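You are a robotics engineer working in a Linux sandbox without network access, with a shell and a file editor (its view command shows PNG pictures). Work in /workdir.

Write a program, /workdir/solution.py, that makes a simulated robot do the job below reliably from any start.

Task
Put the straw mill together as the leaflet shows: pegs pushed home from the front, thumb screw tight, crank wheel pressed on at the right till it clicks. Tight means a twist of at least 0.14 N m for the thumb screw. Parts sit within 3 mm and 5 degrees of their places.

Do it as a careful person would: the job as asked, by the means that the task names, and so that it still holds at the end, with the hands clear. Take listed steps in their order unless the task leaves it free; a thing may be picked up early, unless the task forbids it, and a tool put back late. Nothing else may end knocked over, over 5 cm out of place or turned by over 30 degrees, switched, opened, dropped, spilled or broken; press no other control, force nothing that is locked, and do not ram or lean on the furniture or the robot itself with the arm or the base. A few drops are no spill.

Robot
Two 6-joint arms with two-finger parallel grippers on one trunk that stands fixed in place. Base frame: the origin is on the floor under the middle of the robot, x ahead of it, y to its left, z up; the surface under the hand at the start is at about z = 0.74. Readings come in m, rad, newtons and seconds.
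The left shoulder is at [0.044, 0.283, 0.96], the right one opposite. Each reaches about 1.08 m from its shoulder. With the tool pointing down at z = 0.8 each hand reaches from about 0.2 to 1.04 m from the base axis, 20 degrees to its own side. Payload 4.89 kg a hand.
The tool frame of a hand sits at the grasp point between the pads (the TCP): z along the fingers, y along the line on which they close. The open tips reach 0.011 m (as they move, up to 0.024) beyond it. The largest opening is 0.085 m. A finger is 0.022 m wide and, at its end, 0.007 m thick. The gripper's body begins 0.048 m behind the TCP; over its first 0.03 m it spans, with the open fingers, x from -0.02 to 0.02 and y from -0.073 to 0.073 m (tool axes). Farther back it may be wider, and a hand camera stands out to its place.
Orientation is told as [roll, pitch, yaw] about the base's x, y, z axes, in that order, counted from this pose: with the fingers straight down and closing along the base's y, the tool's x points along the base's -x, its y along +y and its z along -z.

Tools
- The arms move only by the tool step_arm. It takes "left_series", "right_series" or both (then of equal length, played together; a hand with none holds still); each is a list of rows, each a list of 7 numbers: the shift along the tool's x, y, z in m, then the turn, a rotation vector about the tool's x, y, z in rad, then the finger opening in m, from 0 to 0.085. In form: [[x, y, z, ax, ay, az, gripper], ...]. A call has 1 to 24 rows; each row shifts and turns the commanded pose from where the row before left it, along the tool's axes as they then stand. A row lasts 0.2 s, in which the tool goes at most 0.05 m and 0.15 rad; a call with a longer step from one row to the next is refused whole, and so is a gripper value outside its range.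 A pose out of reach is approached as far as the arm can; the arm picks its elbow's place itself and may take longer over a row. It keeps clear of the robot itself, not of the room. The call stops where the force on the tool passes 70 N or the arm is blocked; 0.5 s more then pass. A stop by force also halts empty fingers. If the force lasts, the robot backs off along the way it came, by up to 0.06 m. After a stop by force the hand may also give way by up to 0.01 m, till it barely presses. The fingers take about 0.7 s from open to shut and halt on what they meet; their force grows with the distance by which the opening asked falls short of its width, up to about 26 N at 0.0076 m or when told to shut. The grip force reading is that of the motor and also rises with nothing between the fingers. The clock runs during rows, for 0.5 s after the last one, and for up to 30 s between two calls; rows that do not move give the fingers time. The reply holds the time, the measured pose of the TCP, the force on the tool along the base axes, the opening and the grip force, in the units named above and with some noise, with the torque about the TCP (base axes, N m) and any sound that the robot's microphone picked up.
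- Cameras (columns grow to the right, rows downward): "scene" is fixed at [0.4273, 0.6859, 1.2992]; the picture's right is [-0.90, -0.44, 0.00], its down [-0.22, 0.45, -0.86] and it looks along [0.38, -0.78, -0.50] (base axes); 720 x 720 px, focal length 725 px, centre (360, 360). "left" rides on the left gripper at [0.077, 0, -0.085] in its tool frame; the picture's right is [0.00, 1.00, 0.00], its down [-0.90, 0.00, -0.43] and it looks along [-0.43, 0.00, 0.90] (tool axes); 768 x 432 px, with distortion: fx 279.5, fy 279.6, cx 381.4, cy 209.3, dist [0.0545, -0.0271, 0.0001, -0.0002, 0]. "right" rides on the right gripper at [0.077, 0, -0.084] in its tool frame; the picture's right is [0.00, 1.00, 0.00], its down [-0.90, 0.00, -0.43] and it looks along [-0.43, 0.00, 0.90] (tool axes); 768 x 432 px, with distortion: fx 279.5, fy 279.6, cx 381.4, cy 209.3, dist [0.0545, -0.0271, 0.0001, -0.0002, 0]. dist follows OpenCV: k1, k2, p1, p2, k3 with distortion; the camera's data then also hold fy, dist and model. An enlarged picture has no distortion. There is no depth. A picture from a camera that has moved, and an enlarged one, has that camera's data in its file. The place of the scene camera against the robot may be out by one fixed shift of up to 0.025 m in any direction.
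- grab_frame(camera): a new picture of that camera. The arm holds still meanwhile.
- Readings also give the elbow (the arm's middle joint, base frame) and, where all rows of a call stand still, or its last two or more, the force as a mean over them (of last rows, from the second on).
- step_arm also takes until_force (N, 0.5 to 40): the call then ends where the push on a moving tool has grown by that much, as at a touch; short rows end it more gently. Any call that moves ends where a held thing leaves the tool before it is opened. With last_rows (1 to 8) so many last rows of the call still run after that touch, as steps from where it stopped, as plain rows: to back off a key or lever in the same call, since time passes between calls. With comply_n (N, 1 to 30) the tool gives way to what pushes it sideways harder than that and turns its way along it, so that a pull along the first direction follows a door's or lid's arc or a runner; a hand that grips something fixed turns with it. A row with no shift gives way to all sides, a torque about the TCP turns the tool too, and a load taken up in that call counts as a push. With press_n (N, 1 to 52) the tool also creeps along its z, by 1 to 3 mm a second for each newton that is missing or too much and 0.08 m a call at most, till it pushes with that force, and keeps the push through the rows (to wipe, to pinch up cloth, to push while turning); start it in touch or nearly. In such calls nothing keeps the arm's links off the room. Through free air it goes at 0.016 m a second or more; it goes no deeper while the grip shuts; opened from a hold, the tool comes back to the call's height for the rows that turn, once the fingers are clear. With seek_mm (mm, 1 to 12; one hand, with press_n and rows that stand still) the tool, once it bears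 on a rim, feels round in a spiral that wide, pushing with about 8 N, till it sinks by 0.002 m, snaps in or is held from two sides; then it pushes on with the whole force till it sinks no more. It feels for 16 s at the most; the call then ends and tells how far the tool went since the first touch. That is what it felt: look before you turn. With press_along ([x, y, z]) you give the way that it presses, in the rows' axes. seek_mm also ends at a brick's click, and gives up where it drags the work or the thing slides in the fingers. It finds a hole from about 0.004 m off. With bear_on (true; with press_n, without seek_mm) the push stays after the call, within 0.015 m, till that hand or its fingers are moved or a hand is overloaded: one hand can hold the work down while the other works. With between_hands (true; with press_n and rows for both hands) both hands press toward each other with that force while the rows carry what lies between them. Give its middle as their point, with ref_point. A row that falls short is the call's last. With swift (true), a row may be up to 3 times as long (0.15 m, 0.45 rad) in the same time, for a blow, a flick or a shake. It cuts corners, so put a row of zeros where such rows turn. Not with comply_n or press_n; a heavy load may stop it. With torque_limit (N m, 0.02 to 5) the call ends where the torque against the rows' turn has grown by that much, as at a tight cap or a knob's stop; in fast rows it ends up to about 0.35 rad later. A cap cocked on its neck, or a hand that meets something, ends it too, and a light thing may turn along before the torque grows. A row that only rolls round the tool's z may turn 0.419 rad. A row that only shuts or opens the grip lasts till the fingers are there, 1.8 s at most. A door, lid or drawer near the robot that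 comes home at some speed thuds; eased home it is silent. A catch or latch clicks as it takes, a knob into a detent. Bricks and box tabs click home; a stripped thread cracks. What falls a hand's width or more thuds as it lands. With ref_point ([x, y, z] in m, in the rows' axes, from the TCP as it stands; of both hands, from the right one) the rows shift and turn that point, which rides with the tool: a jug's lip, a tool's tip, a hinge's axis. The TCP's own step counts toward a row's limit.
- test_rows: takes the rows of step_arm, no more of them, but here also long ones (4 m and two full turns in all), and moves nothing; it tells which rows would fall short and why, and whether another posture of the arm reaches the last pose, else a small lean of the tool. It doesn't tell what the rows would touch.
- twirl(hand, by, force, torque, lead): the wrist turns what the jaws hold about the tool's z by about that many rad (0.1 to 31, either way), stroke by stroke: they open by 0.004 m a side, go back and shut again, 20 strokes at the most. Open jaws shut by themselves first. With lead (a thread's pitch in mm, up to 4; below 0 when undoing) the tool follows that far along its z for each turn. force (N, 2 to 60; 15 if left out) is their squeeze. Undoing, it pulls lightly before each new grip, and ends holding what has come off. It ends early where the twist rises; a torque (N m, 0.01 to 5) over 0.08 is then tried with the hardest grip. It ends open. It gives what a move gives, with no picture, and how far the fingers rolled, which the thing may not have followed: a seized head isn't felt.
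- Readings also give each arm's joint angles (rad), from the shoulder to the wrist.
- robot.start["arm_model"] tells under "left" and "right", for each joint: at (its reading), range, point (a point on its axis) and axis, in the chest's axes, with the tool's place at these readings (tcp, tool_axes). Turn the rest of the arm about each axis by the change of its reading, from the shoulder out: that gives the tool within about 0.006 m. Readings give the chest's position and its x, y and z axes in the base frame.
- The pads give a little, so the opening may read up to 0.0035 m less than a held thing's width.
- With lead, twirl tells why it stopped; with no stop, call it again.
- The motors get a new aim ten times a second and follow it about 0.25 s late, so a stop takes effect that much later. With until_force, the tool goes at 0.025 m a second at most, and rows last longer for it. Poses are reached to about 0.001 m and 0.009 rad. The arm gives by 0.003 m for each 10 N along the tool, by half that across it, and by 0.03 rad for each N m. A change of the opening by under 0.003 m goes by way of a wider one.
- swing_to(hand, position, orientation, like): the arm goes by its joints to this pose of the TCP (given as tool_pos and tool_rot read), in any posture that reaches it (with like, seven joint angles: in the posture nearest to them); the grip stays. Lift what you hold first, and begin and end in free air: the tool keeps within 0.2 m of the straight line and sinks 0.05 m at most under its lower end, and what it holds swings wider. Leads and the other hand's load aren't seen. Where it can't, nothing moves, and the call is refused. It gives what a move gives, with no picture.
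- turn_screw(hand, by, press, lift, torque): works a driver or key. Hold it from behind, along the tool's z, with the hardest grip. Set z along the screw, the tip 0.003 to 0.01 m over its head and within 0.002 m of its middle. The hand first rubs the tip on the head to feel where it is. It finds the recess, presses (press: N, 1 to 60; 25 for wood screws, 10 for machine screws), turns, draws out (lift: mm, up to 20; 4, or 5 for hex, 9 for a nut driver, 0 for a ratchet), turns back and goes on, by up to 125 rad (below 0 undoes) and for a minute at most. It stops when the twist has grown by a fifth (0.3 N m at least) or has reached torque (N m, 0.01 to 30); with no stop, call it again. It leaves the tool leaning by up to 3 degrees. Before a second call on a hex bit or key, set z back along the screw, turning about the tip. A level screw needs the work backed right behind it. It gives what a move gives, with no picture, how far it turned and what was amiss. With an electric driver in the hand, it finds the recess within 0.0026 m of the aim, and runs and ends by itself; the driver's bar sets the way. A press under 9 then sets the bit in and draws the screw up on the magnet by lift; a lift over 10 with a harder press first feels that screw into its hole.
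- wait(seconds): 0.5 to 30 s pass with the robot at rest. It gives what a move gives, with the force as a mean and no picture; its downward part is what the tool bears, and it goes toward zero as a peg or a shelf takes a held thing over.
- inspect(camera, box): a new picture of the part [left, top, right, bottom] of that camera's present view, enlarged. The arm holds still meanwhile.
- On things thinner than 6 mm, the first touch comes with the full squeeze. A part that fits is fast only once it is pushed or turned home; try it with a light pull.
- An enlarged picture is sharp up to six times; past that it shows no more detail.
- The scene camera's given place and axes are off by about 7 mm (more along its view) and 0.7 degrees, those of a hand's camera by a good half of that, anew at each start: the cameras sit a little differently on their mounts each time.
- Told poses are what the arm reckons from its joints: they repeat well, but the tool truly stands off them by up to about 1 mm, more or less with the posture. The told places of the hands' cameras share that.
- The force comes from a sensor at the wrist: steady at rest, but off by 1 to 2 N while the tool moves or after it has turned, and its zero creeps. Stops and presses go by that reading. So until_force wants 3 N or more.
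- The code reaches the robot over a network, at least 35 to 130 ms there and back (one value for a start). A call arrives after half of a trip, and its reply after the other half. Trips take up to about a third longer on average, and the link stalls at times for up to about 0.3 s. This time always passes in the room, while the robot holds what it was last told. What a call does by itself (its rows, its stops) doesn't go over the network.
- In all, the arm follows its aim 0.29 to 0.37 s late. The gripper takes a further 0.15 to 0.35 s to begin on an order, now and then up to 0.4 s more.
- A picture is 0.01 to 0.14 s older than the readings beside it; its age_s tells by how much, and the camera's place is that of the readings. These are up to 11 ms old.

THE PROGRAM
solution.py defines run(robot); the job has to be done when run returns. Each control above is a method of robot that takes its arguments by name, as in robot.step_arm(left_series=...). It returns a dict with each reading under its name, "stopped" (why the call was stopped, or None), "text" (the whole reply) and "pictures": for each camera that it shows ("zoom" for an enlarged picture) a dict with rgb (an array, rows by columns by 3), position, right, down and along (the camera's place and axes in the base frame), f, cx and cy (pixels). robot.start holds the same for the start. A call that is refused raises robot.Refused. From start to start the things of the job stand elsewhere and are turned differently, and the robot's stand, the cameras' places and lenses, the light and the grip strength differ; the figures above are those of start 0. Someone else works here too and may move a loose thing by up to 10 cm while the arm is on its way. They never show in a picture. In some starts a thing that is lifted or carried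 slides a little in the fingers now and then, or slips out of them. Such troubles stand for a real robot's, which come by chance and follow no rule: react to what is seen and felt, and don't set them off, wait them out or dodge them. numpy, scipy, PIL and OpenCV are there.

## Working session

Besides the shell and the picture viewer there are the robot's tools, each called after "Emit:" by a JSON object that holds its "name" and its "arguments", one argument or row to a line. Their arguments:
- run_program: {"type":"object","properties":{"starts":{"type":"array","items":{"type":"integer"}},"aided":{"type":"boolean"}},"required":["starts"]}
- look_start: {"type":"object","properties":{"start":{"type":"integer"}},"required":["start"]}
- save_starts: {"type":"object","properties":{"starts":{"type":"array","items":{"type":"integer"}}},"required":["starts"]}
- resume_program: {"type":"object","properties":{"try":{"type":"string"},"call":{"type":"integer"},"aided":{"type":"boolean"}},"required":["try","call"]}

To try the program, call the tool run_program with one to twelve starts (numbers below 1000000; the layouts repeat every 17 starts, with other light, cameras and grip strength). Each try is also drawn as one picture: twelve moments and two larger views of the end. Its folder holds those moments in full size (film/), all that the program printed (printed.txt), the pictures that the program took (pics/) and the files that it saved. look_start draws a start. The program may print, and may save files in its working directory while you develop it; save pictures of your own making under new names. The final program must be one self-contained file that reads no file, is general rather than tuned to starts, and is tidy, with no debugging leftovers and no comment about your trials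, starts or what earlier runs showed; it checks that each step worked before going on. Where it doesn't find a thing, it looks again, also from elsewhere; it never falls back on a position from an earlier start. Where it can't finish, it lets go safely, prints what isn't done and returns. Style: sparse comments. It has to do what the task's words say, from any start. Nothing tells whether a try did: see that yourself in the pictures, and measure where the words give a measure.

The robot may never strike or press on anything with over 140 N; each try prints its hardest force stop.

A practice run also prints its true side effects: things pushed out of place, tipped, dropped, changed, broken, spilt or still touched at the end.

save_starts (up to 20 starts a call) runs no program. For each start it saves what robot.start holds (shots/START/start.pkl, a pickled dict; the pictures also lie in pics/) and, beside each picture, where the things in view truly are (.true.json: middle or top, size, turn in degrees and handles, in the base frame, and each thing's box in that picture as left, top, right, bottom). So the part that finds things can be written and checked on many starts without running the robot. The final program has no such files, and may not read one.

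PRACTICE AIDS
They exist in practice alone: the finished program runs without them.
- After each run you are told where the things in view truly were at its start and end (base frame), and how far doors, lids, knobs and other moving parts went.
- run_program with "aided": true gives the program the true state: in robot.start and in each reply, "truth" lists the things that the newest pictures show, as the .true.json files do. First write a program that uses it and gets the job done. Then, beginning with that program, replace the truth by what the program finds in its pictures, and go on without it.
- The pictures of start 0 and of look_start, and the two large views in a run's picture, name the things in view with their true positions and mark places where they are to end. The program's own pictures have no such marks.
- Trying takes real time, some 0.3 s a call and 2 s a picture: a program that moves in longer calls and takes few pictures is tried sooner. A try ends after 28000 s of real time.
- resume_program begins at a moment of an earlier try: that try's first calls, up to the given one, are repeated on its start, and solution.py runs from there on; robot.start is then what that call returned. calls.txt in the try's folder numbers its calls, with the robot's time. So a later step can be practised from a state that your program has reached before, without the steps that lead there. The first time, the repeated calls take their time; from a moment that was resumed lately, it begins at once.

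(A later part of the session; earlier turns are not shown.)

```bash
cd /workdir; cat src/h_bench.py
```

```text
# ---------------------------------------------------------------- the bench

class Bench:
    """What stands on the table, and the looking that finds it."""

    def __init__(self, rig):
        self.rig, self.mill = rig, None
        self.fixtures, self.loose, self.mounted, self.disproved = [], [], {}, []
        self.clutter = self.scenery = np.zeros((0, 3))

    def things(self, but=None):
        return [b for b in (*self.fixtures, *self.mounted.values(), *self.loose) if b is not but]

    def obstacles(self, hand, but=None):
        other = self.rig.other(hand)
        held = [Body(other.load.kind, other.T @ inv(other.grip))] if other.load else []
        return Obstacles(self.things(but) + other.bodies() + held, self.clutter)

    def move(self, hand, goal):
        rows = route(hand, goal, self.obstacles(hand))
        if rows is None:
            raise Setback(f'no clear way for the {hand.side} arm')
        if not hand.play(rows):
            raise Setback(f'the {hand.side} arm was stopped on its way: {self.rig.state["stopped"]}')
        hand.resync(0.3)

    def park(self, hand):
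        if norm(hand.T[:3, 3] - hand.home[:3, 3]) > 0.02:
            self.move(hand, hand.home)

    def travel(self, hand, goal):
        self.park(self.rig.other(hand))
        self.move(hand, goal)

    def face(self, hand, target, distance, heading=0.0, lean=(0, 0), above=0.0):
        """Brings a hand's camera to bear on the target, if there is room for that."""
        obstacles = Obstacles(self.things(), self.clutter)
        for farther in (1, 1.15, 1.3, 1.5):
            for T in vantages(hand, target, distance * farther, heading, lean):
                if T[2, 3] > TABLE + above and obstacles.arm_gap(hand, T) > 0.025:
                    self.park(self.rig.other(hand))
                    if route(hand, T, self.obstacles(hand)):
                        self.move(hand, T)
                        return True
        return False

    def overlook(self, targets, heading=0.0):
        """Wide views of the targets from high above, each by the nearer hand."""
        views = []
        for hand in self.rig.hands:
            for target in targets:
                nearer = norm(target - hand.shoulder) <= norm(target - self.rig.other(hand).shoulder)
                if nearer and self.face(hand, target, 0.44, heading, above=0.32):
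                    views.append(self.rig.photo(hand.side))
        return views

    def find_mill(self):
        views = []
        for x, y in ((0.8, 0.12), (0.55, 0.2), (0.9, 0.4), (0.5, 0.5)):
            views += self.overlook(np.array([(x, -y, TABLE), (x, y, TABLE)]))
            chart = Chart(views, (0.3, -0.7), (1.2, 0.7), 5 * MM)
            for _, T in chart.search('mill', turned(Z, range(0, 180, 15)), 3):
                self.mill = Body('mill', T).loosen(T, (0.02, 0.02, MM), (0, 0, 0.2))
                fit(views, [self.mill], [self.mill.slack], blurs=(8, 5))
                if self.calibrate(views) > 0.75:
                    self.fixtures.append(self.mill)
                    return views
                for slack in [*self.rig.mounts.values(), *(v.slack for v in views)]:
                    slack.x = np.zeros(6)
        raise Setback("the mill's frame was not found")

    def calibrate(self, views, blurs=(4, 2.5, 1.5)):
        """Fits the mill together with the mounts of the hands' cameras."""
        slacks = [self.mill.slack] + [self.rig.mounts[h.side] for h in self.rig.hands]
        fit(views, [self.mill], slacks, blurs=blurs)
        fit(views, [self.mill], slacks + [v.slack for v in views], blurs=(1, 0.5, 0.3))
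        return support(views, self.mill)[0]

    def align_scene(self):
        for hand in self.rig.hands:
            hand.home = resting_pose(hand, self.rig.eye(None)[:3, 3], self.mill.middle)
        for hand in self.rig.hands:
            self.park(hand)
        wide, mount = self.rig.photo('scene'), self.rig.mounts['scene']
        for trace in trace_all([wide], [self.mill], [], MM):
            du, dv = trace.best_shift(40)
            mount.x[3:5] += dv / wide.f, -du / wide.f
        close = self.rig.shoot(None, apply(self.mill.T, self.mill.shape.corners), 0.02)
        fit([wide, close], [self.mill], [mount], blurs=(1.5, 1, 0.5, 0.3))
        note('scene', support([close], self.mill), mount.x * 1000)  #dbg
        return wide

    def find_leaflet(self, views):
        """The leaflet stands behind the mill and faces its front, which the bare frame does not tell."""
        M = self.mill.T
        chart = Chart(views, M[:2, 3] - 0.55, M[:2, 3] + 0.55, 7 * MM, [self.mill])
        slope = turn(X * np.radians(53.5))
        headings = turned(Z, [a + b for a in (0, 180) for b in range(-16, 17, 4)])
        found = []
        for score, T in chart.search('leaflet', [pose(R=M[:3, :3]) @ h @ slope for h in headings], 6):
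            leaflet = Body('leaflet', T).loosen(T, (0.03, 0.03, 0.5 * MM), (0.01, 0, 0.1), T @ inv(slope))
            fit(views, [leaflet], [leaflet.slack], [self.mill], (10, 6, 3, 1.5))
            found.append((score + support(views, leaflet, [self.mill], 1.0)[0], leaflet))
        score, leaflet = max(found, key=lambda f: f[0])
        note('leaflet', [round(f[0], 2) for f in found], leaflet.T[:2, 3])  #dbg
        if score < 0.9:
            return False
        if apply(inv(M), leaflet.middle)[1] < 0:
            self.mill.loosen(pose((TABLE - M[2, 3]) * Z) @ M @ turn(Z * np.pi), (0.01, 0.01, MM), (0, 0, 0.05))
        self.fixtures.append(leaflet)
        return True

    def around_mill(self, heading=0.0):
        spots = [(0.32, 0.12), (0.32, -0.12), (0.1, -0.2), (0.1, 0.2)]
        return self.overlook(apply(self.mill.T, [(s * x, y, 0) for s in (1, -1) for x, y in spots]), heading)

    def survey(self):
        views = self.find_mill() + self.around_mill()
        self.calibrate(views)
        scene = self.align_scene()
        if not self.find_leaflet(views + [scene]):
            views += self.overlook(apply(self.mill.T, [(x, y, 0) for x in (-0.2, 0.2) for y in (-0.35, 0.35)]))
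            if not self.find_leaflet(views + [scene]):
                raise Setback('the leaflet was not found')
        close = self.close_views()
        self.calibrate(views + close, (2.5, 1.5))
        note('calib', support(close, self.mill), len(close), self.mill.T[:3, 3] * 1000, *[self.rig.mounts[h.side].x * 1000 for h in self.rig.hands])  #dbg
        missing = self.find(views, [step.kind for step in STEPS] + ['block'])
        self.map_table(views)
        if not missing:
            self.scenery = self.clutter

    def close_views(self):
        views, corners = [], apply(self.mill.T, self.mill.shape.corners)
        for hand in self.rig.hands:
            for heading, lean in ((-90, (15, 20)), (0, (35, 0)), (0, (0, 0)), (90, (15, -20))):
                if self.face(hand, self.mill.middle, 0.25, heading, lean):
                    views.append(self.rig.shoot(hand, corners, 0.02))
        return views

    def registered(self, views):
        """The views, with each camera's place adjusted to the mill as it shows in the picture."""
        for view in views:
            view.slack = Slack(1.5 * MM, 0.002)
        fit(views, [self.mill], [v.slack for v in views], self.things(), (1, 0.5, 0.25))
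        return views

    def round_mill(self):
        views = self.close_views()
        return self.registered(views + [self.rig.shoot(None, apply(self.mill.T, self.mill.shape.corners), 0.02)])

    def glance(self, hand, part):
        corners = apply(part.T, part.shape.corners)
        return self.registered([self.rig.shoot(hand, corners, 0.03), self.rig.shoot(None, corners, 0.05)])

    def search(self, kinds):
        """Looks the table over anew, from one side after another, until the first of these kinds is all there."""
        self.loose, self.rig.lost = self.loose + self.rig.lost, []
        for heading in (0, 50, -50):
            views = self.around_mill(heading)
            self.loose = [part for part in self.loose if self.refit(views, part)]
            missing = list((collections.Counter(kinds) - collections.Counter(b.kind for b in self.loose)).elements())
            missing = missing and self.find(views, missing, self.round_mill())
            self.map_table(views)
            note('search', heading, missing)  #dbg
            if kinds[0] not in missing:
                return

    def extent(self):
        corners = apply(self.mill.T, list(itertools.product((-0.56, 0.56), (-0.34, 0.34), (0,))))
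        return corners.min(0), corners.max(0)

    def chart(self, views):
        return Chart(views, *self.extent(), 2.5 * MM, self.things())

    def foreign(self, points):
        """Whether the places lie on things that are known not to belong to the kit."""
        return cKDTree(self.scenery[:, :2]).query(points[..., :2], distance_upper_bound=0.01)[0] < np.inf

    def weigh(self, views, body, score):
        """Fits a guess to the nearest views. If both its colours' score and its edges speak for it, yields it rated."""
        views = [v for v in views if v.holds(v.project(body.middle), 20)]
        views = sorted(views, key=lambda v: norm(v.T[:3, 3] - body.middle) / v.f)[:6]
        fit(views, [body], [body.slack], self.things(), (3, 1.5, 0.6))
        share, samples = support(views, body, self.things())
        doubts = sum(b.kind == body.kind and norm(b.middle - body.middle) < 0.02 for b in self.disproved)
        sunk = apply(body.T, body.shape.corners)[:, 2].min() < TABLE - 7 * MM
        needed = 0.85 if self.foreign(body.middle) else 0.62 if score > 0.3 else 0.75
        if samples > 60 and share > needed and not sunk:
            yield share + max(score, 0.3) / 3 - 0.15 * doubts, body

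    def lying(self, chart, kind, stances):
        poses = [h @ s for s in stances for h in headings(kind, s)]
        for score, T in chart.search(kind, poses, 7, -0.5 * self.foreign(chart.grid)):
            yield from self.weigh(chart.views, Body(kind, T).loosen(T, 5 * MM, (0.01, 0.01, 0.15)), score)

    def fallen(self, views, kind):
        """Rated bodies in any attitude and at any height, or in the part's own seat."""
        starts = [self.mill.T @ G for step in STEPS if step.kind == kind for G in step.goals[::6]]
        volume = Volume(views, *self.extent(), self.things(), SHAPES[kind])
        guesses = volume.search(volume.likely[~self.foreign(volume.likely)], starts, 20)
        for score, T in guesses + [(0.5, T) for T in starts]:
            yield from self.weigh(views, Body(kind, T).loosen(upright(kind, T), 5 * MM, 0.2), 2 * score - 0.3)

    def find(self, views, kinds, close=()):
        """Adds things of these kinds and returns those not found. With close views, they may lie any way."""
        chart, missing, found, views = self.chart(views), list(kinds), [], [*views, *close]
        for kind in sorted(set(kinds)):
            found += self.lying(chart, kind, STANCES[kind][:None if close else 1])
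            found += self.fallen(views, kind) if close else []
        for _, best in sorted(found, key=lambda c: -c[0]):
            if best.kind not in missing or self.clashes(best):
                continue
            rivals = [b for _, b in found if b.kind == best.kind and norm(b.middle - best.middle) < 0.02]
            body = max(rivals, key=lambda b: merit(views, b, self.things()))
            note('found', body.kind, float(_), body.middle * 1000, body is best, np.degrees(np.arccos(body.T[2, 2] * .99999)))  #dbg
            missing.remove(body.kind)
            (self.fixtures if body.kind == 'block' else self.loose).append(body)
            if 'roller' in body.kind and body.T[2, 3] < TABLE + 29 * MM:
                if chart.bare(apply(body.T, [(0, -0.03, 0), (0, 0.03, 0)])).max() < 0.5:
                    self.fixtures.append(Body('cradle', pose((TABLE + 25 * MM - body.T[2, 3]) * Z) @ body.T))
        return missing

    def clashes(self, body):
        skin = apply(body.T, body.shape.skin)
        return any(np.mean(b.shape.distance(apply(inv(b.T), skin)) < -MM) > 0.1 for b in self.things()
                   if {b.kind, body.kind} != {'screw', 'block'})

    def map_table(self, views):
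        """Notes how far the table goes, and takes whatever else hides its green top for a low obstacle."""
        chart = self.chart(views)
        bare = ndimage.binary_opening(chart.level(0)[0][0] > 0.7, iterations=6)
        top = cv2.fillConvexPoly(np.zeros(bare.shape, np.uint8), cv2.convexHull(np.argwhere(bare)[:, ::-1]), 1)
        inland = ndimage.distance_transform_edt(top) * chart.cell
        self.spots = np.dstack([chart.grid, inland])[::8, ::8].reshape(-1, 4)
        filled, layers = inland > 0.01, []
        for height in np.arange(5, 21, 5) * MM:
            colours, bare = chart.level(height)
            filled = ndimage.binary_opening(filled & (bare < 0.4) & (colours.sum(0) > 0.5), np.ones((4, 4)))
            layers.append(chart.grid[filled] + height * Z)
        self.clutter = np.vstack(layers)

    def free_spots(self, part, count):
        """Spots with room for the part: spread out, away from the table's edge and within easy reach."""
        spots, inland, shape = self.spots[:, :3], self.spots[:, 3], part.shape
        size = shape.radius if part.kind in SPINS else (shape.hi - shape.lo)[:2].mean() / 2 + 0.01
        room = np.minimum(self.taken(part).query(spots[:, :2])[0] - size, inland - 0.01 - shape.radius)
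        cost = 2 * self.reach(spots) + norm(spots - part.middle) - 8 * np.minimum(room, 0.04)
        cost[room <= 0.012] = np.inf
        while count and cost.min() < np.inf:
            spot, count = spots[cost.argmin()], count - 1
            cost[norm(spots - spot) < 0.13] = np.inf
            yield spot

    def taken(self, but):
        return cKDTree(Obstacles(self.things(but), self.clutter).points[::3, :2])

    def reach(self, spots):
        return np.max([norm(spots - hand.shoulder) for hand in self.rig.hands], axis=0)

    def stations(self, part, stances, count):
        """Places to set the part down at, in any of the stances and at any heading."""
        taken, places = self.taken(part), []
        attitudes = [h @ s for s in stances for h in turned(Z, range(0, 360, 30))]
        for spot, A in itertools.product(self.free_spots(part, count), attitudes):
            T = pose(spot - apply(A, part.shape.middle) * [1, 1, 0]) @ A
            room = taken.query(apply(T, part.shape.skin[::11])[:, :2])[0].min()
            if room > 0.012:
                places.append(on_table(T, 1.5 + 2 * ramp(room, 0.045, 0.012) + 3 * ramp(self.reach(spot), 1.0, 1.2)))
        return places

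    def at_rest(self, part):
        """The part's pose as it would lie on what is under it; None if it is too far from any such pose."""
        T, shape = upright(part.kind, part.T), part.shape
        spins = turned(Z, range(360) if part.kind in SPINS else (0, 180))
        spins += turned(Y, (90, 180, 270) if part.kind == 'peg' else ())
        up = max(((stance @ S)[2, :3] for stance in STANCES[part.kind] for S in spins), key=lambda up: up @ T[2, :3])
        level = T @ pose(shape.middle) @ turn(np.cross(up, T[2, :3])) @ pose(-shape.middle)
        floors = {'cradle': 5 * MM, 'block': 4 * MM, 'mill': 14 * MM}
        under = [floors[b.kind] for b in self.fixtures
                 if b.kind in floors and (np.abs(apply(inv(b.T), part.middle)) < b.shape.hi)[:2].all()]
        level[2, 3] += TABLE + max(under, default=0) - apply(level, shape.corners)[:, 2].min()
        return level if norm(apply(level - T, shape.corners)).max() < 4.5 * MM and not part.propped else None

    def refit(self, views, part):
        """Fits a loose part afresh, lying level if the pictures bear that out. Tells whether it is there."""
        level, before = self.at_rest(part), upright(part.kind, part.T)

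        def refine(*freedom):
            fit(views, [part.loosen(*freedom)], [part.slack], self.things(), (3, 1.5, 0.7, 0.3))
            note('  refit', part.kind, support(views, part, self.things()), np.ndim(freedom[1]) and 'level' or 'FREE', part.slack.x * 1000); len(views) > 1 or show(views[0], [part], self.things())  #dbg
            return support(views, part, self.things())[0], part.T

        share, T = 0.0, before
        if level is not None:
            roll = 0.1 if part.kind == 'wheel' and level[2, 2] < 0.5 else 0.005
            share, T = refine(level, (5 * MM, 5 * MM, 0.3 * MM), (roll, roll, 0.15))
        if share < 0.75:
            better, free = refine(before, 1.5 * MM, 0.04)
            if better > share + 0.06:
                T, part.propped = free, True
        part.loosen(T if part.kind == 'wheel' else spun(part.kind, T, before), 0, 0)
        if part.kind in ('bridge', 'guide'):
            self.tell_top(views, part)
        return support(views, part, self.things())[0] > 0.65

    def tell_top(self, views, part):
        """Only the bridge's nut and the guide's rails show which way up they lie."""
        slab = part.shape.solids[0]
        flipped = Body(part.kind, part.T @ pose(slab.lo + slab.hi, rot(X * np.pi)))
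        note('  top', merit(views, part, self.things()), merit(views, flipped, self.things(part)))  #dbg
        if merit(views, flipped, self.things(part)) > merit(views, part, self.things()) + 4:
            part.loosen(flipped.T, 0, 0)

    def relocate(self, hand, part):
        if not self.refit([self.rig.shoot(hand, apply(part.T, part.shape.corners), 0.015)], part):
            self.loose.remove(part)
            self.disproved.append(part)
            raise Setback(f'the {part.kind} is not where it was')

    def seize(self, part, leg):
        hand, opening = leg.hand, leg.hand.opening
        hand.set_opening(leg.width - 0.012 - 0.4 * MM * abs(leg.skew))
        note('  closed', hand.width * 1000, float(hand.read('gripper_force')), hand.force, (inv(part.T @ leg.grip) @ hand.T)[:3, 3] * 1000)  #dbg
        if not -(4 + 0.4 * abs(leg.skew)) * MM < hand.width - leg.width < 2 * MM:
            hand.set_opening(opening)
            raise Setback(f'the fingers did not close on the {part.kind} as they should')
        self.loose = [b for b in self.loose if b is not part]
        hand.load, hand.grip, part.propped = part, inv(part.T) @ hand.T, False

    def sight(self, hand, spot=None):
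        """Fits the held part and, near the given spot, the mill as this hand sees it. Returns the mill's pose."""
        part, T, pads = hand.load, hand.T @ inv(hand.grip), hand.T @ pose(0.016 * Z)
        part.loosen(T, 0, 0)
        mill, points = Body('mill', self.mill.T), apply(T, part.shape.corners)
        others = self.things(self.mill) + [mill, part]
        snapshot(self, 'sight', hand, spot)  #dbg
        if spot is None:
            views = [self.rig.shoot(hand, points)]
        else:
            points = np.vstack([points, spot])
            views = [self.rig.shoot(hand, points, 0.04), self.rig.shoot(None, points, 0.05)]
            mill.loosen(mill.T, MM, 0.003, pose(spot))
            views[1].slack = Slack(2 * MM, 0.002)
            fit(views, [mill], [mill.slack, views[1].slack], others, (1, 0.5, 0.25))

        def refine(start, freedom):
            part.loosen(start, np.array([freedom, 1, freedom]) * 0.5 * MM, np.array([1, freedom, 1]) * 0.005, pads)
            fit(views, [part], [part.slack], others)
            return support(views, part, others)[0], part.T

        if support(views, part, others)[1] < 25:
            note('  blind')  #dbg
            return mill.T
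        share, found = refine(T, 1 if spot is None else 4)
        if share < 0.8:
            shifts = [5 * X, -5 * X, 5 * Z, -5 * Z, *np.outer(range(0, 22, 3), unit(-pads[2, :3] * [1, 0, 1]))]
            slid = [pads @ pose(d * MM) @ A @ inv(pads) @ T for A in turned(Y, range(-30, 31, 5)) for d in shifts]
            slid.sort(key=lambda S: -support(views, part.loosen(S, 0, 0), others, 1.5)[0])
            other = max((refine(S, 8) for S in slid[:6]), key=lambda pair: pair[0])
            note('  slid?', share, other[0])  #dbg
            if other[0] > max(share + 0.04, 0.75):
                share, found = other
        part.loosen(found, 0, 0)
        note('  sight', part.kind, *[support([v], part, others) for v in views], (inv(pads) @ found @ inv(T) @ pads)[:3, 3] * 1000, rotvec(inv(pads) @ found @ inv(T) @ pads) * 1000, *([] if spot is None else ['mill', *[support([v], mill, others) for v in views], mill.slack.x[:3] * 1000])); [show(v, [part, mill], others) for v in views]  #dbg
        if share < 0.55:
            raise Setback(f'the {part.kind} is not seen in the fingers')
        hand.grip = inv(part.T) @ hand.T
        return mill.T

    def examine(self, views, part):
        """Fits a part in the mill. Tells whether it is well seen; if not, its pose is left as it was."""
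        T = part.T
        part.loosen(T, 2 * MM, 0.04)
        fit(views, [part], [part.slack], self.things(), (2, 1, 0.5, 0.25))
        share, samples = support(views, part, self.things())
        note('  examine', part.kind, share, samples, (inv(self.mill.T) @ part.T)[:3, 3] * 1000, np.degrees(part.slack.x[3:] @ self.mill.T[:3, :3])); len(views) > 2 or [show(v, [part, self.mill], self.things()) for v in views]  #dbg
        seen = share > 0.7 and samples > 60
        part.loosen(part.T if seen else T, 0, 0)
        return seen
```

```bash
cd /workdir; cat src/e_arm.py src/f_paths.py
```

```text
# ---------------------------------------------------------------- the arms

class Setback(Exception):
    """A step did not go as it should."""


def tip_reach(width):
    """How far the finger tips stand beyond the TCP at this opening."""
    return np.sqrt(0.0571 ** 2 - (width / 2 - 0.0052) ** 2) - 0.0328


def gripper(width):
    return gripper_shape(int(round(width / MM)))


@functools.lru_cache(None)
def gripper_shape(width):
    w, t, bow = width / 2, tip_reach(width * MM) / MM, 61.5 + 0.135 * width
    boxes = [((-11, 11), (w, w + 7), (t - 38, t)),
             ((-8, 8), (w + 7, w + 13.5), (t - 42, t - 6)),
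             ((-13.5, 13.5), (w, w + 20), (t - 58, t - 38)),
             ((-9, 9), (w + 20, w + 31), (t - 58, t - 43)),
             ((-9, 9), (w + 20, (w + 31 + bow) / 2), (t - 75, t - 52)),
             ((-9, 9), (40, bow), (-95, t - 70)),
             ((-17.5, 17.5), (min(w, 14), w + 8), (-60, t - 58)),
             ((-17.5, 17.5), (-35, 35), (-72, -49)),
             ((-19.5, 19.5), (-42.5, 42.5), (-103, -72))]
    solids = [b for xs, ys, zs in boxes for b in mirrored(xs, ys, zs, 'black')]
    solids += [Round(Z, (-195, -103), 38, 'black'), Round(Z, (-103, -70), (38, 20), 'black'),
               Box((-54, -30), (-16.5, 16.5), (-121, -84), 'black'),
               Slanted((80, 0, -99.5), -25.5, (-13, 13), (-13, 13), (-13, 13), 'black'),
               Slanted((80, 0, -99.5), -25.5, (-52, -13), (-5, 5), (-6, 4.5), 'black')]
    return Shape(solids, pitch=8.0)


def segment_distance(P, a, b):
    k = np.clip((P - a) @ (b - a) / ((b - a) @ (b - a)), 0, 1)
    return norm(P - a - k[:, None] * (b - a))


class Hand:
    """One arm: its kinematics (the left arm mirrors the right), its readings and its moves."""
    LINK = 0.047

    def __init__(self, rig, side):
        self.rig, self.side = rig, side
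        self.mirror = np.array([1.0, 1.0 if side == 'right' else -1.0, 1.0])
        model = rig.state['arm_model'][side]
        p, axes = np.array(model['point']), np.array(model['axis'])
        self.shoulder = p[0] + rig.state['chest position']
        self.upper, self.fore = norm(np.cross(p[3] - p[0], axes[1])), norm(np.cross(p[4] - p[3], axes[1]))
        self.offset, self.wrist = abs((p[5] - p[0]) @ axes[1]), abs((p[6] - p[5]) @ axes[5])
        self.length = abs((model['tcp'] - p[5]) @ axes[6])
        self.limits = np.delete(model['range'], 2, 0) + [0.08, -0.08]
        self.limits[2, 0], self.limits[4] = 0.14, (0.45, np.pi - 0.45)
        self.camera = inv(self.T) @ camera_pose(rig.state['pictures'][side])
        self.home = pose(self.shoulder + self.mirror * [0.44, 0.0, 0.12], DOWN)
        self.aim, self.opening, self.load, self.grip = self.T, OPEN, None, None

    def read(self, name):
        return np.array(self.rig.state[f'{self.side}_{name}'], float)

    @property
    def T(self):
        return pose(self.read('tool_pos'), Rotation.from_euler('xyz', self.read('tool_rot')).as_matrix() @ DOWN)

    @property
    def q(self):
        return np.delete(self.read('joint angles'), 2)

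    @property
    def width(self):
        return float(self.read('width'))

    @property
    def force(self):
        return self.read('ft_force')

    def ik(self, T, strict=True):
        """Joint angles for any array of poses; NaN where a pose is out of reach."""
        x, y, z = (T[..., :3, k] * self.mirror * self.mirror[k] for k in range(3))
        W = (T[..., :3, 3] - self.shoulder) * self.mirror - self.length * z
        with np.errstate(invalid='ignore'):
            pan = np.arctan2(W[..., 1], W[..., 0]) - np.arcsin(self.offset / norm(W[..., :2]))
            out = np.stack([np.cos(pan), np.sin(pan), 0 * pan], -1)
            side = np.cross(Z, out)
            link = unit(np.cross(z, side))
            V = W - self.wrist * link
            u, v = (V * out).sum(-1), V[..., 2]
            elbow = np.arccos((u * u + v * v - self.upper ** 2 - self.fore ** 2) / (2 * self.upper * self.fore))
            lift = np.arctan2(u, v) - np.arctan2(self.fore * np.sin(elbow), self.upper + self.fore * np.cos(elbow))
            pitch = np.arctan2(-link[..., 2], (link * out).sum(-1))
            q = np.stack([pan, lift, elbow, lift + elbow - pitch, np.arccos((z * side).sum(-1)),
                          np.arctan2((y * link).sum(-1), -(x * link).sum(-1))], -1)
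            good = ((q > self.limits[:, 0]) & (q < self.limits[:, 1])).all(-1) & (pitch > -1.6) & (pitch < 1.1)
        return np.where(good[..., None], q, np.nan) if strict else q

    def chain(self, q):
        """The tool's pose and the arm's links, as pairs of end points."""
        out = np.array([np.cos(q[0]), np.sin(q[0]), 0])
        side = np.array([-out[1], out[0], 0])
        pitch = q[1] + q[2] - q[3]
        link, down = out * np.cos(pitch) - Z * np.sin(pitch), -out * np.sin(pitch) - Z * np.cos(pitch)
        z, b = side * np.cos(q[4]) + down * np.sin(q[4]), side * np.sin(q[4]) - down * np.cos(q[4])
        x, y = b * np.sin(q[5]) - link * np.cos(q[5]), b * np.cos(q[5]) + link * np.sin(q[5])
        elbow = self.upper * (out * np.sin(q[1]) + Z * np.cos(q[1]))
        w1 = elbow + self.fore * (out * np.sin(q[1] + q[2]) + Z * np.cos(q[1] + q[2]))
        w2 = w1 + self.offset * side
        w3 = w2 + self.wrist * link
        links = [(elbow, w1), (w1 - 0.02 * side, w2), (w2 - 0.025 * link, w3), (w3 - 0.025 * z, w3 + 0.04 * z)]
        R = np.array([x, y, z]).T * np.outer(self.mirror, self.mirror)
        tool = pose(self.shoulder + (w3 + self.length * z) * self.mirror, R)
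        return tool, self.shoulder + np.array(links) * self.mirror

    def bodies(self):
        """The gripper and the links where they stand now."""
        found = [Body('gripper', self.T, gripper(self.width))]
        for a, b in self.chain(self.q)[1]:
            R = Rotation.align_vectors([b - a], [Z])[0].as_matrix()
            tube = Round(Z, (-40, norm(b - a) / MM + 40), 45, 'black')
            found.append(Body('link', pose(a, R), Shape([tube], pitch=15.0)))
        return found

    def play(self, poses, **options):
        """Runs through the poses, a row for each. Tells whether it got to the end unstopped."""
        while poses:
            rows, aims = [], [self.aim]
            for T in np.array_split(np.array(poses), -(-len(poses) // 24))[0]:
                step = inv(aims[-1]) @ T
                row = np.round([*step[:3, 3], *rotvec(step), self.opening], 4)
                rows.append(row.tolist())
                aims.append(aims[-1] @ pose(row[:3], rot(row[3:6])))
            stopped = self.rig.call('step_arm', **{f'{self.side}_series': rows}, **options)['stopped'] or ''
            done, self.aim, here = len(rows), aims[-1], self.T
            if stopped:
                passed = [(k, T) for k in range(done) for T in straight(aims[k], aims[k + 1], 0.3 * MM, 0.005)]
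                done, self.aim = min(passed, key=lambda p: np.dot(offset(p[1], here), (1, 0.1)))
                self.resync(0.0)
            lost = 'left the tool' in stopped
            if self.load and (lost or self.width < self.opening + 1.5 * MM):
                part, self.load = self.load.loosen(here @ inv(self.grip), 0, 0), None
                self.rig.lost.append(part)
                raise Setback(f'the {part.kind} slipped out of the fingers')
            if stopped and not lost:
                return False
            poses = poses[done:]
        return True

    def resync(self, share=1.0):
        """Rows count from the commanded pose, which is never told: draws its estimate toward the measured pose."""
        T, A = self.T, self.aim
        if not within(T, A, 2.5 * MM, 0.03):
            share = 1.0
        self.aim = pose(A[:3, 3] + share * (T - A)[:3, 3], A[:3, :3] @ rot(share * rotvec(inv(A) @ T)))

    def line(self, T, step=0.015, **options):
        still = [] if 'until_force' in options else [T]
        return self.play(straight(self.aim, T, step) + still, **options)

    def shift(self, by, step=0.01, **options):
        return self.line(pose(by) @ self.aim, step, **options)

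    def set_opening(self, width):
        self.opening = float(np.clip(width, 0, OPEN))
        self.play([self.aim] * 3)


def straight(A, B, step, angle=0.1):
    d, w = B[:3, 3] - A[:3, 3], rotvec(inv(A) @ B)
    n = int(max(norm(d) / step, norm(w) / angle)) + 1
    return [pose(A[:3, 3] + d * k / n, A[:3, :3] @ rot(w * k / n)) for k in range(1, n + 1)]


class Rig:
    """The robot with its latest readings, and its cameras with the errors of their mounts."""

    def __init__(self, robot):
        self.robot, self.state = robot, dict(robot.start)
        self.heard, self.lost = '', []
        self.lenses = dict(robot.start['pictures'])
        self.mounts = {name: Slack(0.015, 0.015) if name == 'scene' else Slack(0.006, 0.01) for name in self.lenses}
        self.hands = [Hand(self, 'right'), Hand(self, 'left')]

    def call(self, name, **arguments):
        try:
            reply = getattr(self.robot, name)(**arguments)
        except self.robot.Refused as refusal:
            raise Setback(f'{name} was refused: {refusal}')
        self.state.update(reply)
        self.heard += str(reply.get('heard', ''))
        return reply

    @property
    def clicked(self):
        return 'click' in self.heard or 'snap' in self.heard

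    def other(self, hand):
        return self.hands[hand is self.hands[0]]

    def photo(self, camera, box=None):
        rows, columns = self.lenses[camera]['rgb'].shape[:2]
        wide = [0, 0, columns, rows] if camera == 'scene' else [0.13 * columns, 0, 0.87 * columns, 0.74 * rows]
        picture = self.call('inspect', camera=camera, box=[int(v) for v in box or wide])['pictures']['zoom']
        return View(picture, self.mounts[camera], [b for h in self.hands for b in h.bodies()])

    def eye(self, hand):
        if hand is None:
            return camera_pose(self.lenses['scene']) @ self.mounts['scene'].T
        return hand.T @ hand.camera @ self.mounts[hand.side].T

    def shoot(self, hand, points, border=0.01):
        """An enlarged picture of the points by a hand's camera or, with no hand, by the scene camera."""
        camera = hand.side if hand else 'scene'
        lens = self.lenses[camera]
        size = np.array(lens['rgb'].shape[1::-1])
        C = apply(inv(self.eye(hand)), points)
        scale = lens['f'] / np.maximum(C[:, 2:], 0.02)
        lo = np.clip(((C[:, :2] - border) * scale).min(0) + [lens['cx'], lens['cy']], 0, size)
        hi = np.clip(((C[:, :2] + border) * scale).max(0) + [lens['cx'], lens['cy']], 0, size)
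        half = size * max(((hi - lo) / size).max(), 1 / 6) / 2
        middle = np.clip((lo + hi) / 2, half, size - half)
        return self.photo(camera, [*(middle - half), *(middle + half)])



# ---------------------------------------------------------------- moving clear of things

class Obstacles:
    """Points on all that an arm has to keep clear of."""

    def __init__(self, bodies, points):
        P = np.vstack([points] + [apply(b.T, b.shape.skin) for b in bodies])
        self.points = P[P[:, 2] > TABLE + 2 * MM]
        self.tall = P[P[:, 2] > TABLE + 0.04][::5]

    def nearest(self, shape, T, far=0.04):
        """The distance of the point nearest to the shape, and that point."""
        P, corners = self.points, apply(T, shape.corners)
        for k, lo, hi in zip(range(3), corners.min(0) - far, corners.max(0) + far):
            P = P[(P[:, k] > lo) & (P[:, k] < hi)]
        gaps = shape.distance(apply(inv(T), P))
        return (gaps.min(), P[gaps.argmin()]) if (gaps < far).any() else (far, None)

    def gap(self, shape, T):
        return min(self.nearest(shape, T)[0], apply(T, shape.corners)[:, 2].min() - TABLE)

    def link_gap(self, hand, q):
        links = hand.chain(q)[1]
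        gaps = [segment_distance(self.tall, a, b).min(initial=1.0) for a, b in links]
        return min(*gaps, links[..., 2].min() - TABLE - 0.04) - hand.LINK

    def arm_gap(self, hand, T):
        """The least distance of the arm and its load from anything; negative where the pose is out of reach."""
        q = hand.ik(T)
        if np.isnan(q[0]):
            return -1.0
        solids = [(gripper(hand.width), T)] + ([(hand.load.shape, T @ inv(hand.grip))] if hand.load else [])
        return min(self.link_gap(hand, q), *(self.gap(*solid) for solid in solids))


def raised(hand, T, level):
    """The pose lifted to the level; as far as the arm's reach demands, it leans outward and is drawn in."""
    if level <= T[2, 3]:
        return T
    out, place = unit((T[:3, 3] - hand.shoulder) * [1, 1, 0]), np.r_[T[:2, 3], level]
    poses = np.array([pose(place - out * 0.01 * max(k - 8, 0), rot(np.cross(out, Z) * 0.025 * min(k, 8)) @ T[:3, :3])
                      for k in range(40)])
    return poses[(hand.ik(poses)[:, 2] > 0.3).argmax()]


def sweep(hand, A, B):
    """Poses from A to B that turn as the joints would and, where that is in reach, keep to the straight line."""
    qa, qb = hand.ik(np.array([A, B]), strict=False)
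    if np.isnan(qa + qb).any():
        return straight(A, B, 0.02)
    n = int(max(norm(B[:3, 3] - A[:3, 3]) / 0.02, np.abs(qb - qa).max() / 0.1)) + 1
    shares = np.arange(1, n) / n
    arcs = [hand.chain(qa + (qb - qa) * k)[0] for k in shares]
    line = [pose(A[:3, 3] + (B - A)[:3, 3] * k, T[:3, :3]) for k, T in zip(shares, arcs)]
    smooth = np.abs(np.diff(hand.ik(np.array(line + [B])), axis=0, prepend=[qa])).max() < 0.3
    return (line if smooth else arcs) + [B]


def route(hand, goal, obstacles):
    """The best of the ways at several heights, as rows that slow down near things; None if none is clear."""
    start, best, lowest = hand.aim, None, np.inf
    least = min(0.008, *(obstacles.arm_gap(hand, T) - 1.5 * MM for T in (start, goal)))
    for back, rise in itertools.product((0, 0.03, 0.07), (0, 0.03, 0.06, 0.1, 0.14, 0.19, 0.25, 0.32)):
        cost = 6 * rise + 200 * back
        if cost > lowest:
            break
        level, approach = min(start[2, 3], goal[2, 3]) + rise, goal @ pose(-back * Z)
        corners = [start, raised(hand, start, level), raised(hand, approach, level), approach, goal]
        poses = [T for A, B in zip(corners, corners[1:]) if not np.allclose(A, B) for T in sweep(hand, A, B)] or [goal]
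        gaps = list(itertools.takewhile(lambda gap: gap > least, (obstacles.arm_gap(hand, T) for T in poses)))
        cost += np.sum(np.clip(1 - np.array(gaps) / 0.025, 0, 3) ** 2)
        if len(gaps) == len(poses) and cost < lowest:
            best, lowest = paced([start] + poses, np.clip(gaps, 0.008, 0.025 if hand.load else 0.04)), cost
    return best


def paced(poses, steps):
    """Rows along the poses with the given step lengths, easing in and out."""
    poses = np.array(poses)
    turns = Rotation.from_matrix(poses[:, :3, :3])
    rows = np.maximum(norm(np.diff(poses[:, :3, 3], axis=0)) / steps, (turns[:-1].inv() * turns[1:]).magnitude() / 0.13)
    clock = np.r_[0, np.cumsum(rows + 1e-6)]
    ticks = np.cumsum(np.convolve(np.ones(int(clock[-1]) + 1), np.ones(3)))
    ticks = np.minimum(ticks / ticks[-1] * clock[-1], clock[-1])
    places = np.array([np.interp(ticks, clock, poses[:, k, 3]) for k in range(3)]).T
    return [pose(p, R) for p, R in zip(places, Slerp(clock, turns)(ticks).as_matrix())]


def vantages(hand, target, distance, heading=0.0, lean=(0, 0)):
    """Tool poses that show the target beside the fingers; the later ones lean outward, for more reach."""
    out = unit((target - hand.shoulder) * [1, 1, 0])
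    upright = rot(Z * (np.arctan2(out[1], out[0]) + np.radians(heading))) @ DOWN
    sight = hand.camera[:3, 3] + distance * unit(np.array([-0.27, 0, 1]))
    for more in range(0, 50, 5):
        R = rot(np.cross(out, Z) * np.radians(lean[0] + more) + out * np.radians(lean[1])) @ upright
        T = pose(target - R @ sight, R)
        if hand.ik(T)[2] > 0.5:
            yield T


def resting_pose(hand, eye, target):
    """A pose to wait in that keeps the arm out of the sight from the eye to the target."""
    def clearance(T):
        points = [apply(T, gripper(OPEN).corners)] + [spread(a, b, 0.02) for a, b in hand.chain(hand.ik(T))[1]]
        return min(segment_distance(np.vstack(points), eye, target).min(), 0.11)

    spots = [(x, y, z) for z in (0.12, 0.04, 0.22) for y in (0, -0.12, 0.1) for x in (0.44, 0.34)]
    poses = [pose(hand.shoulder + hand.mirror * spot, DOWN) for spot in spots]
    return max((T for T in poses if not np.isnan(hand.ik(T)[0])), key=clearance)
```

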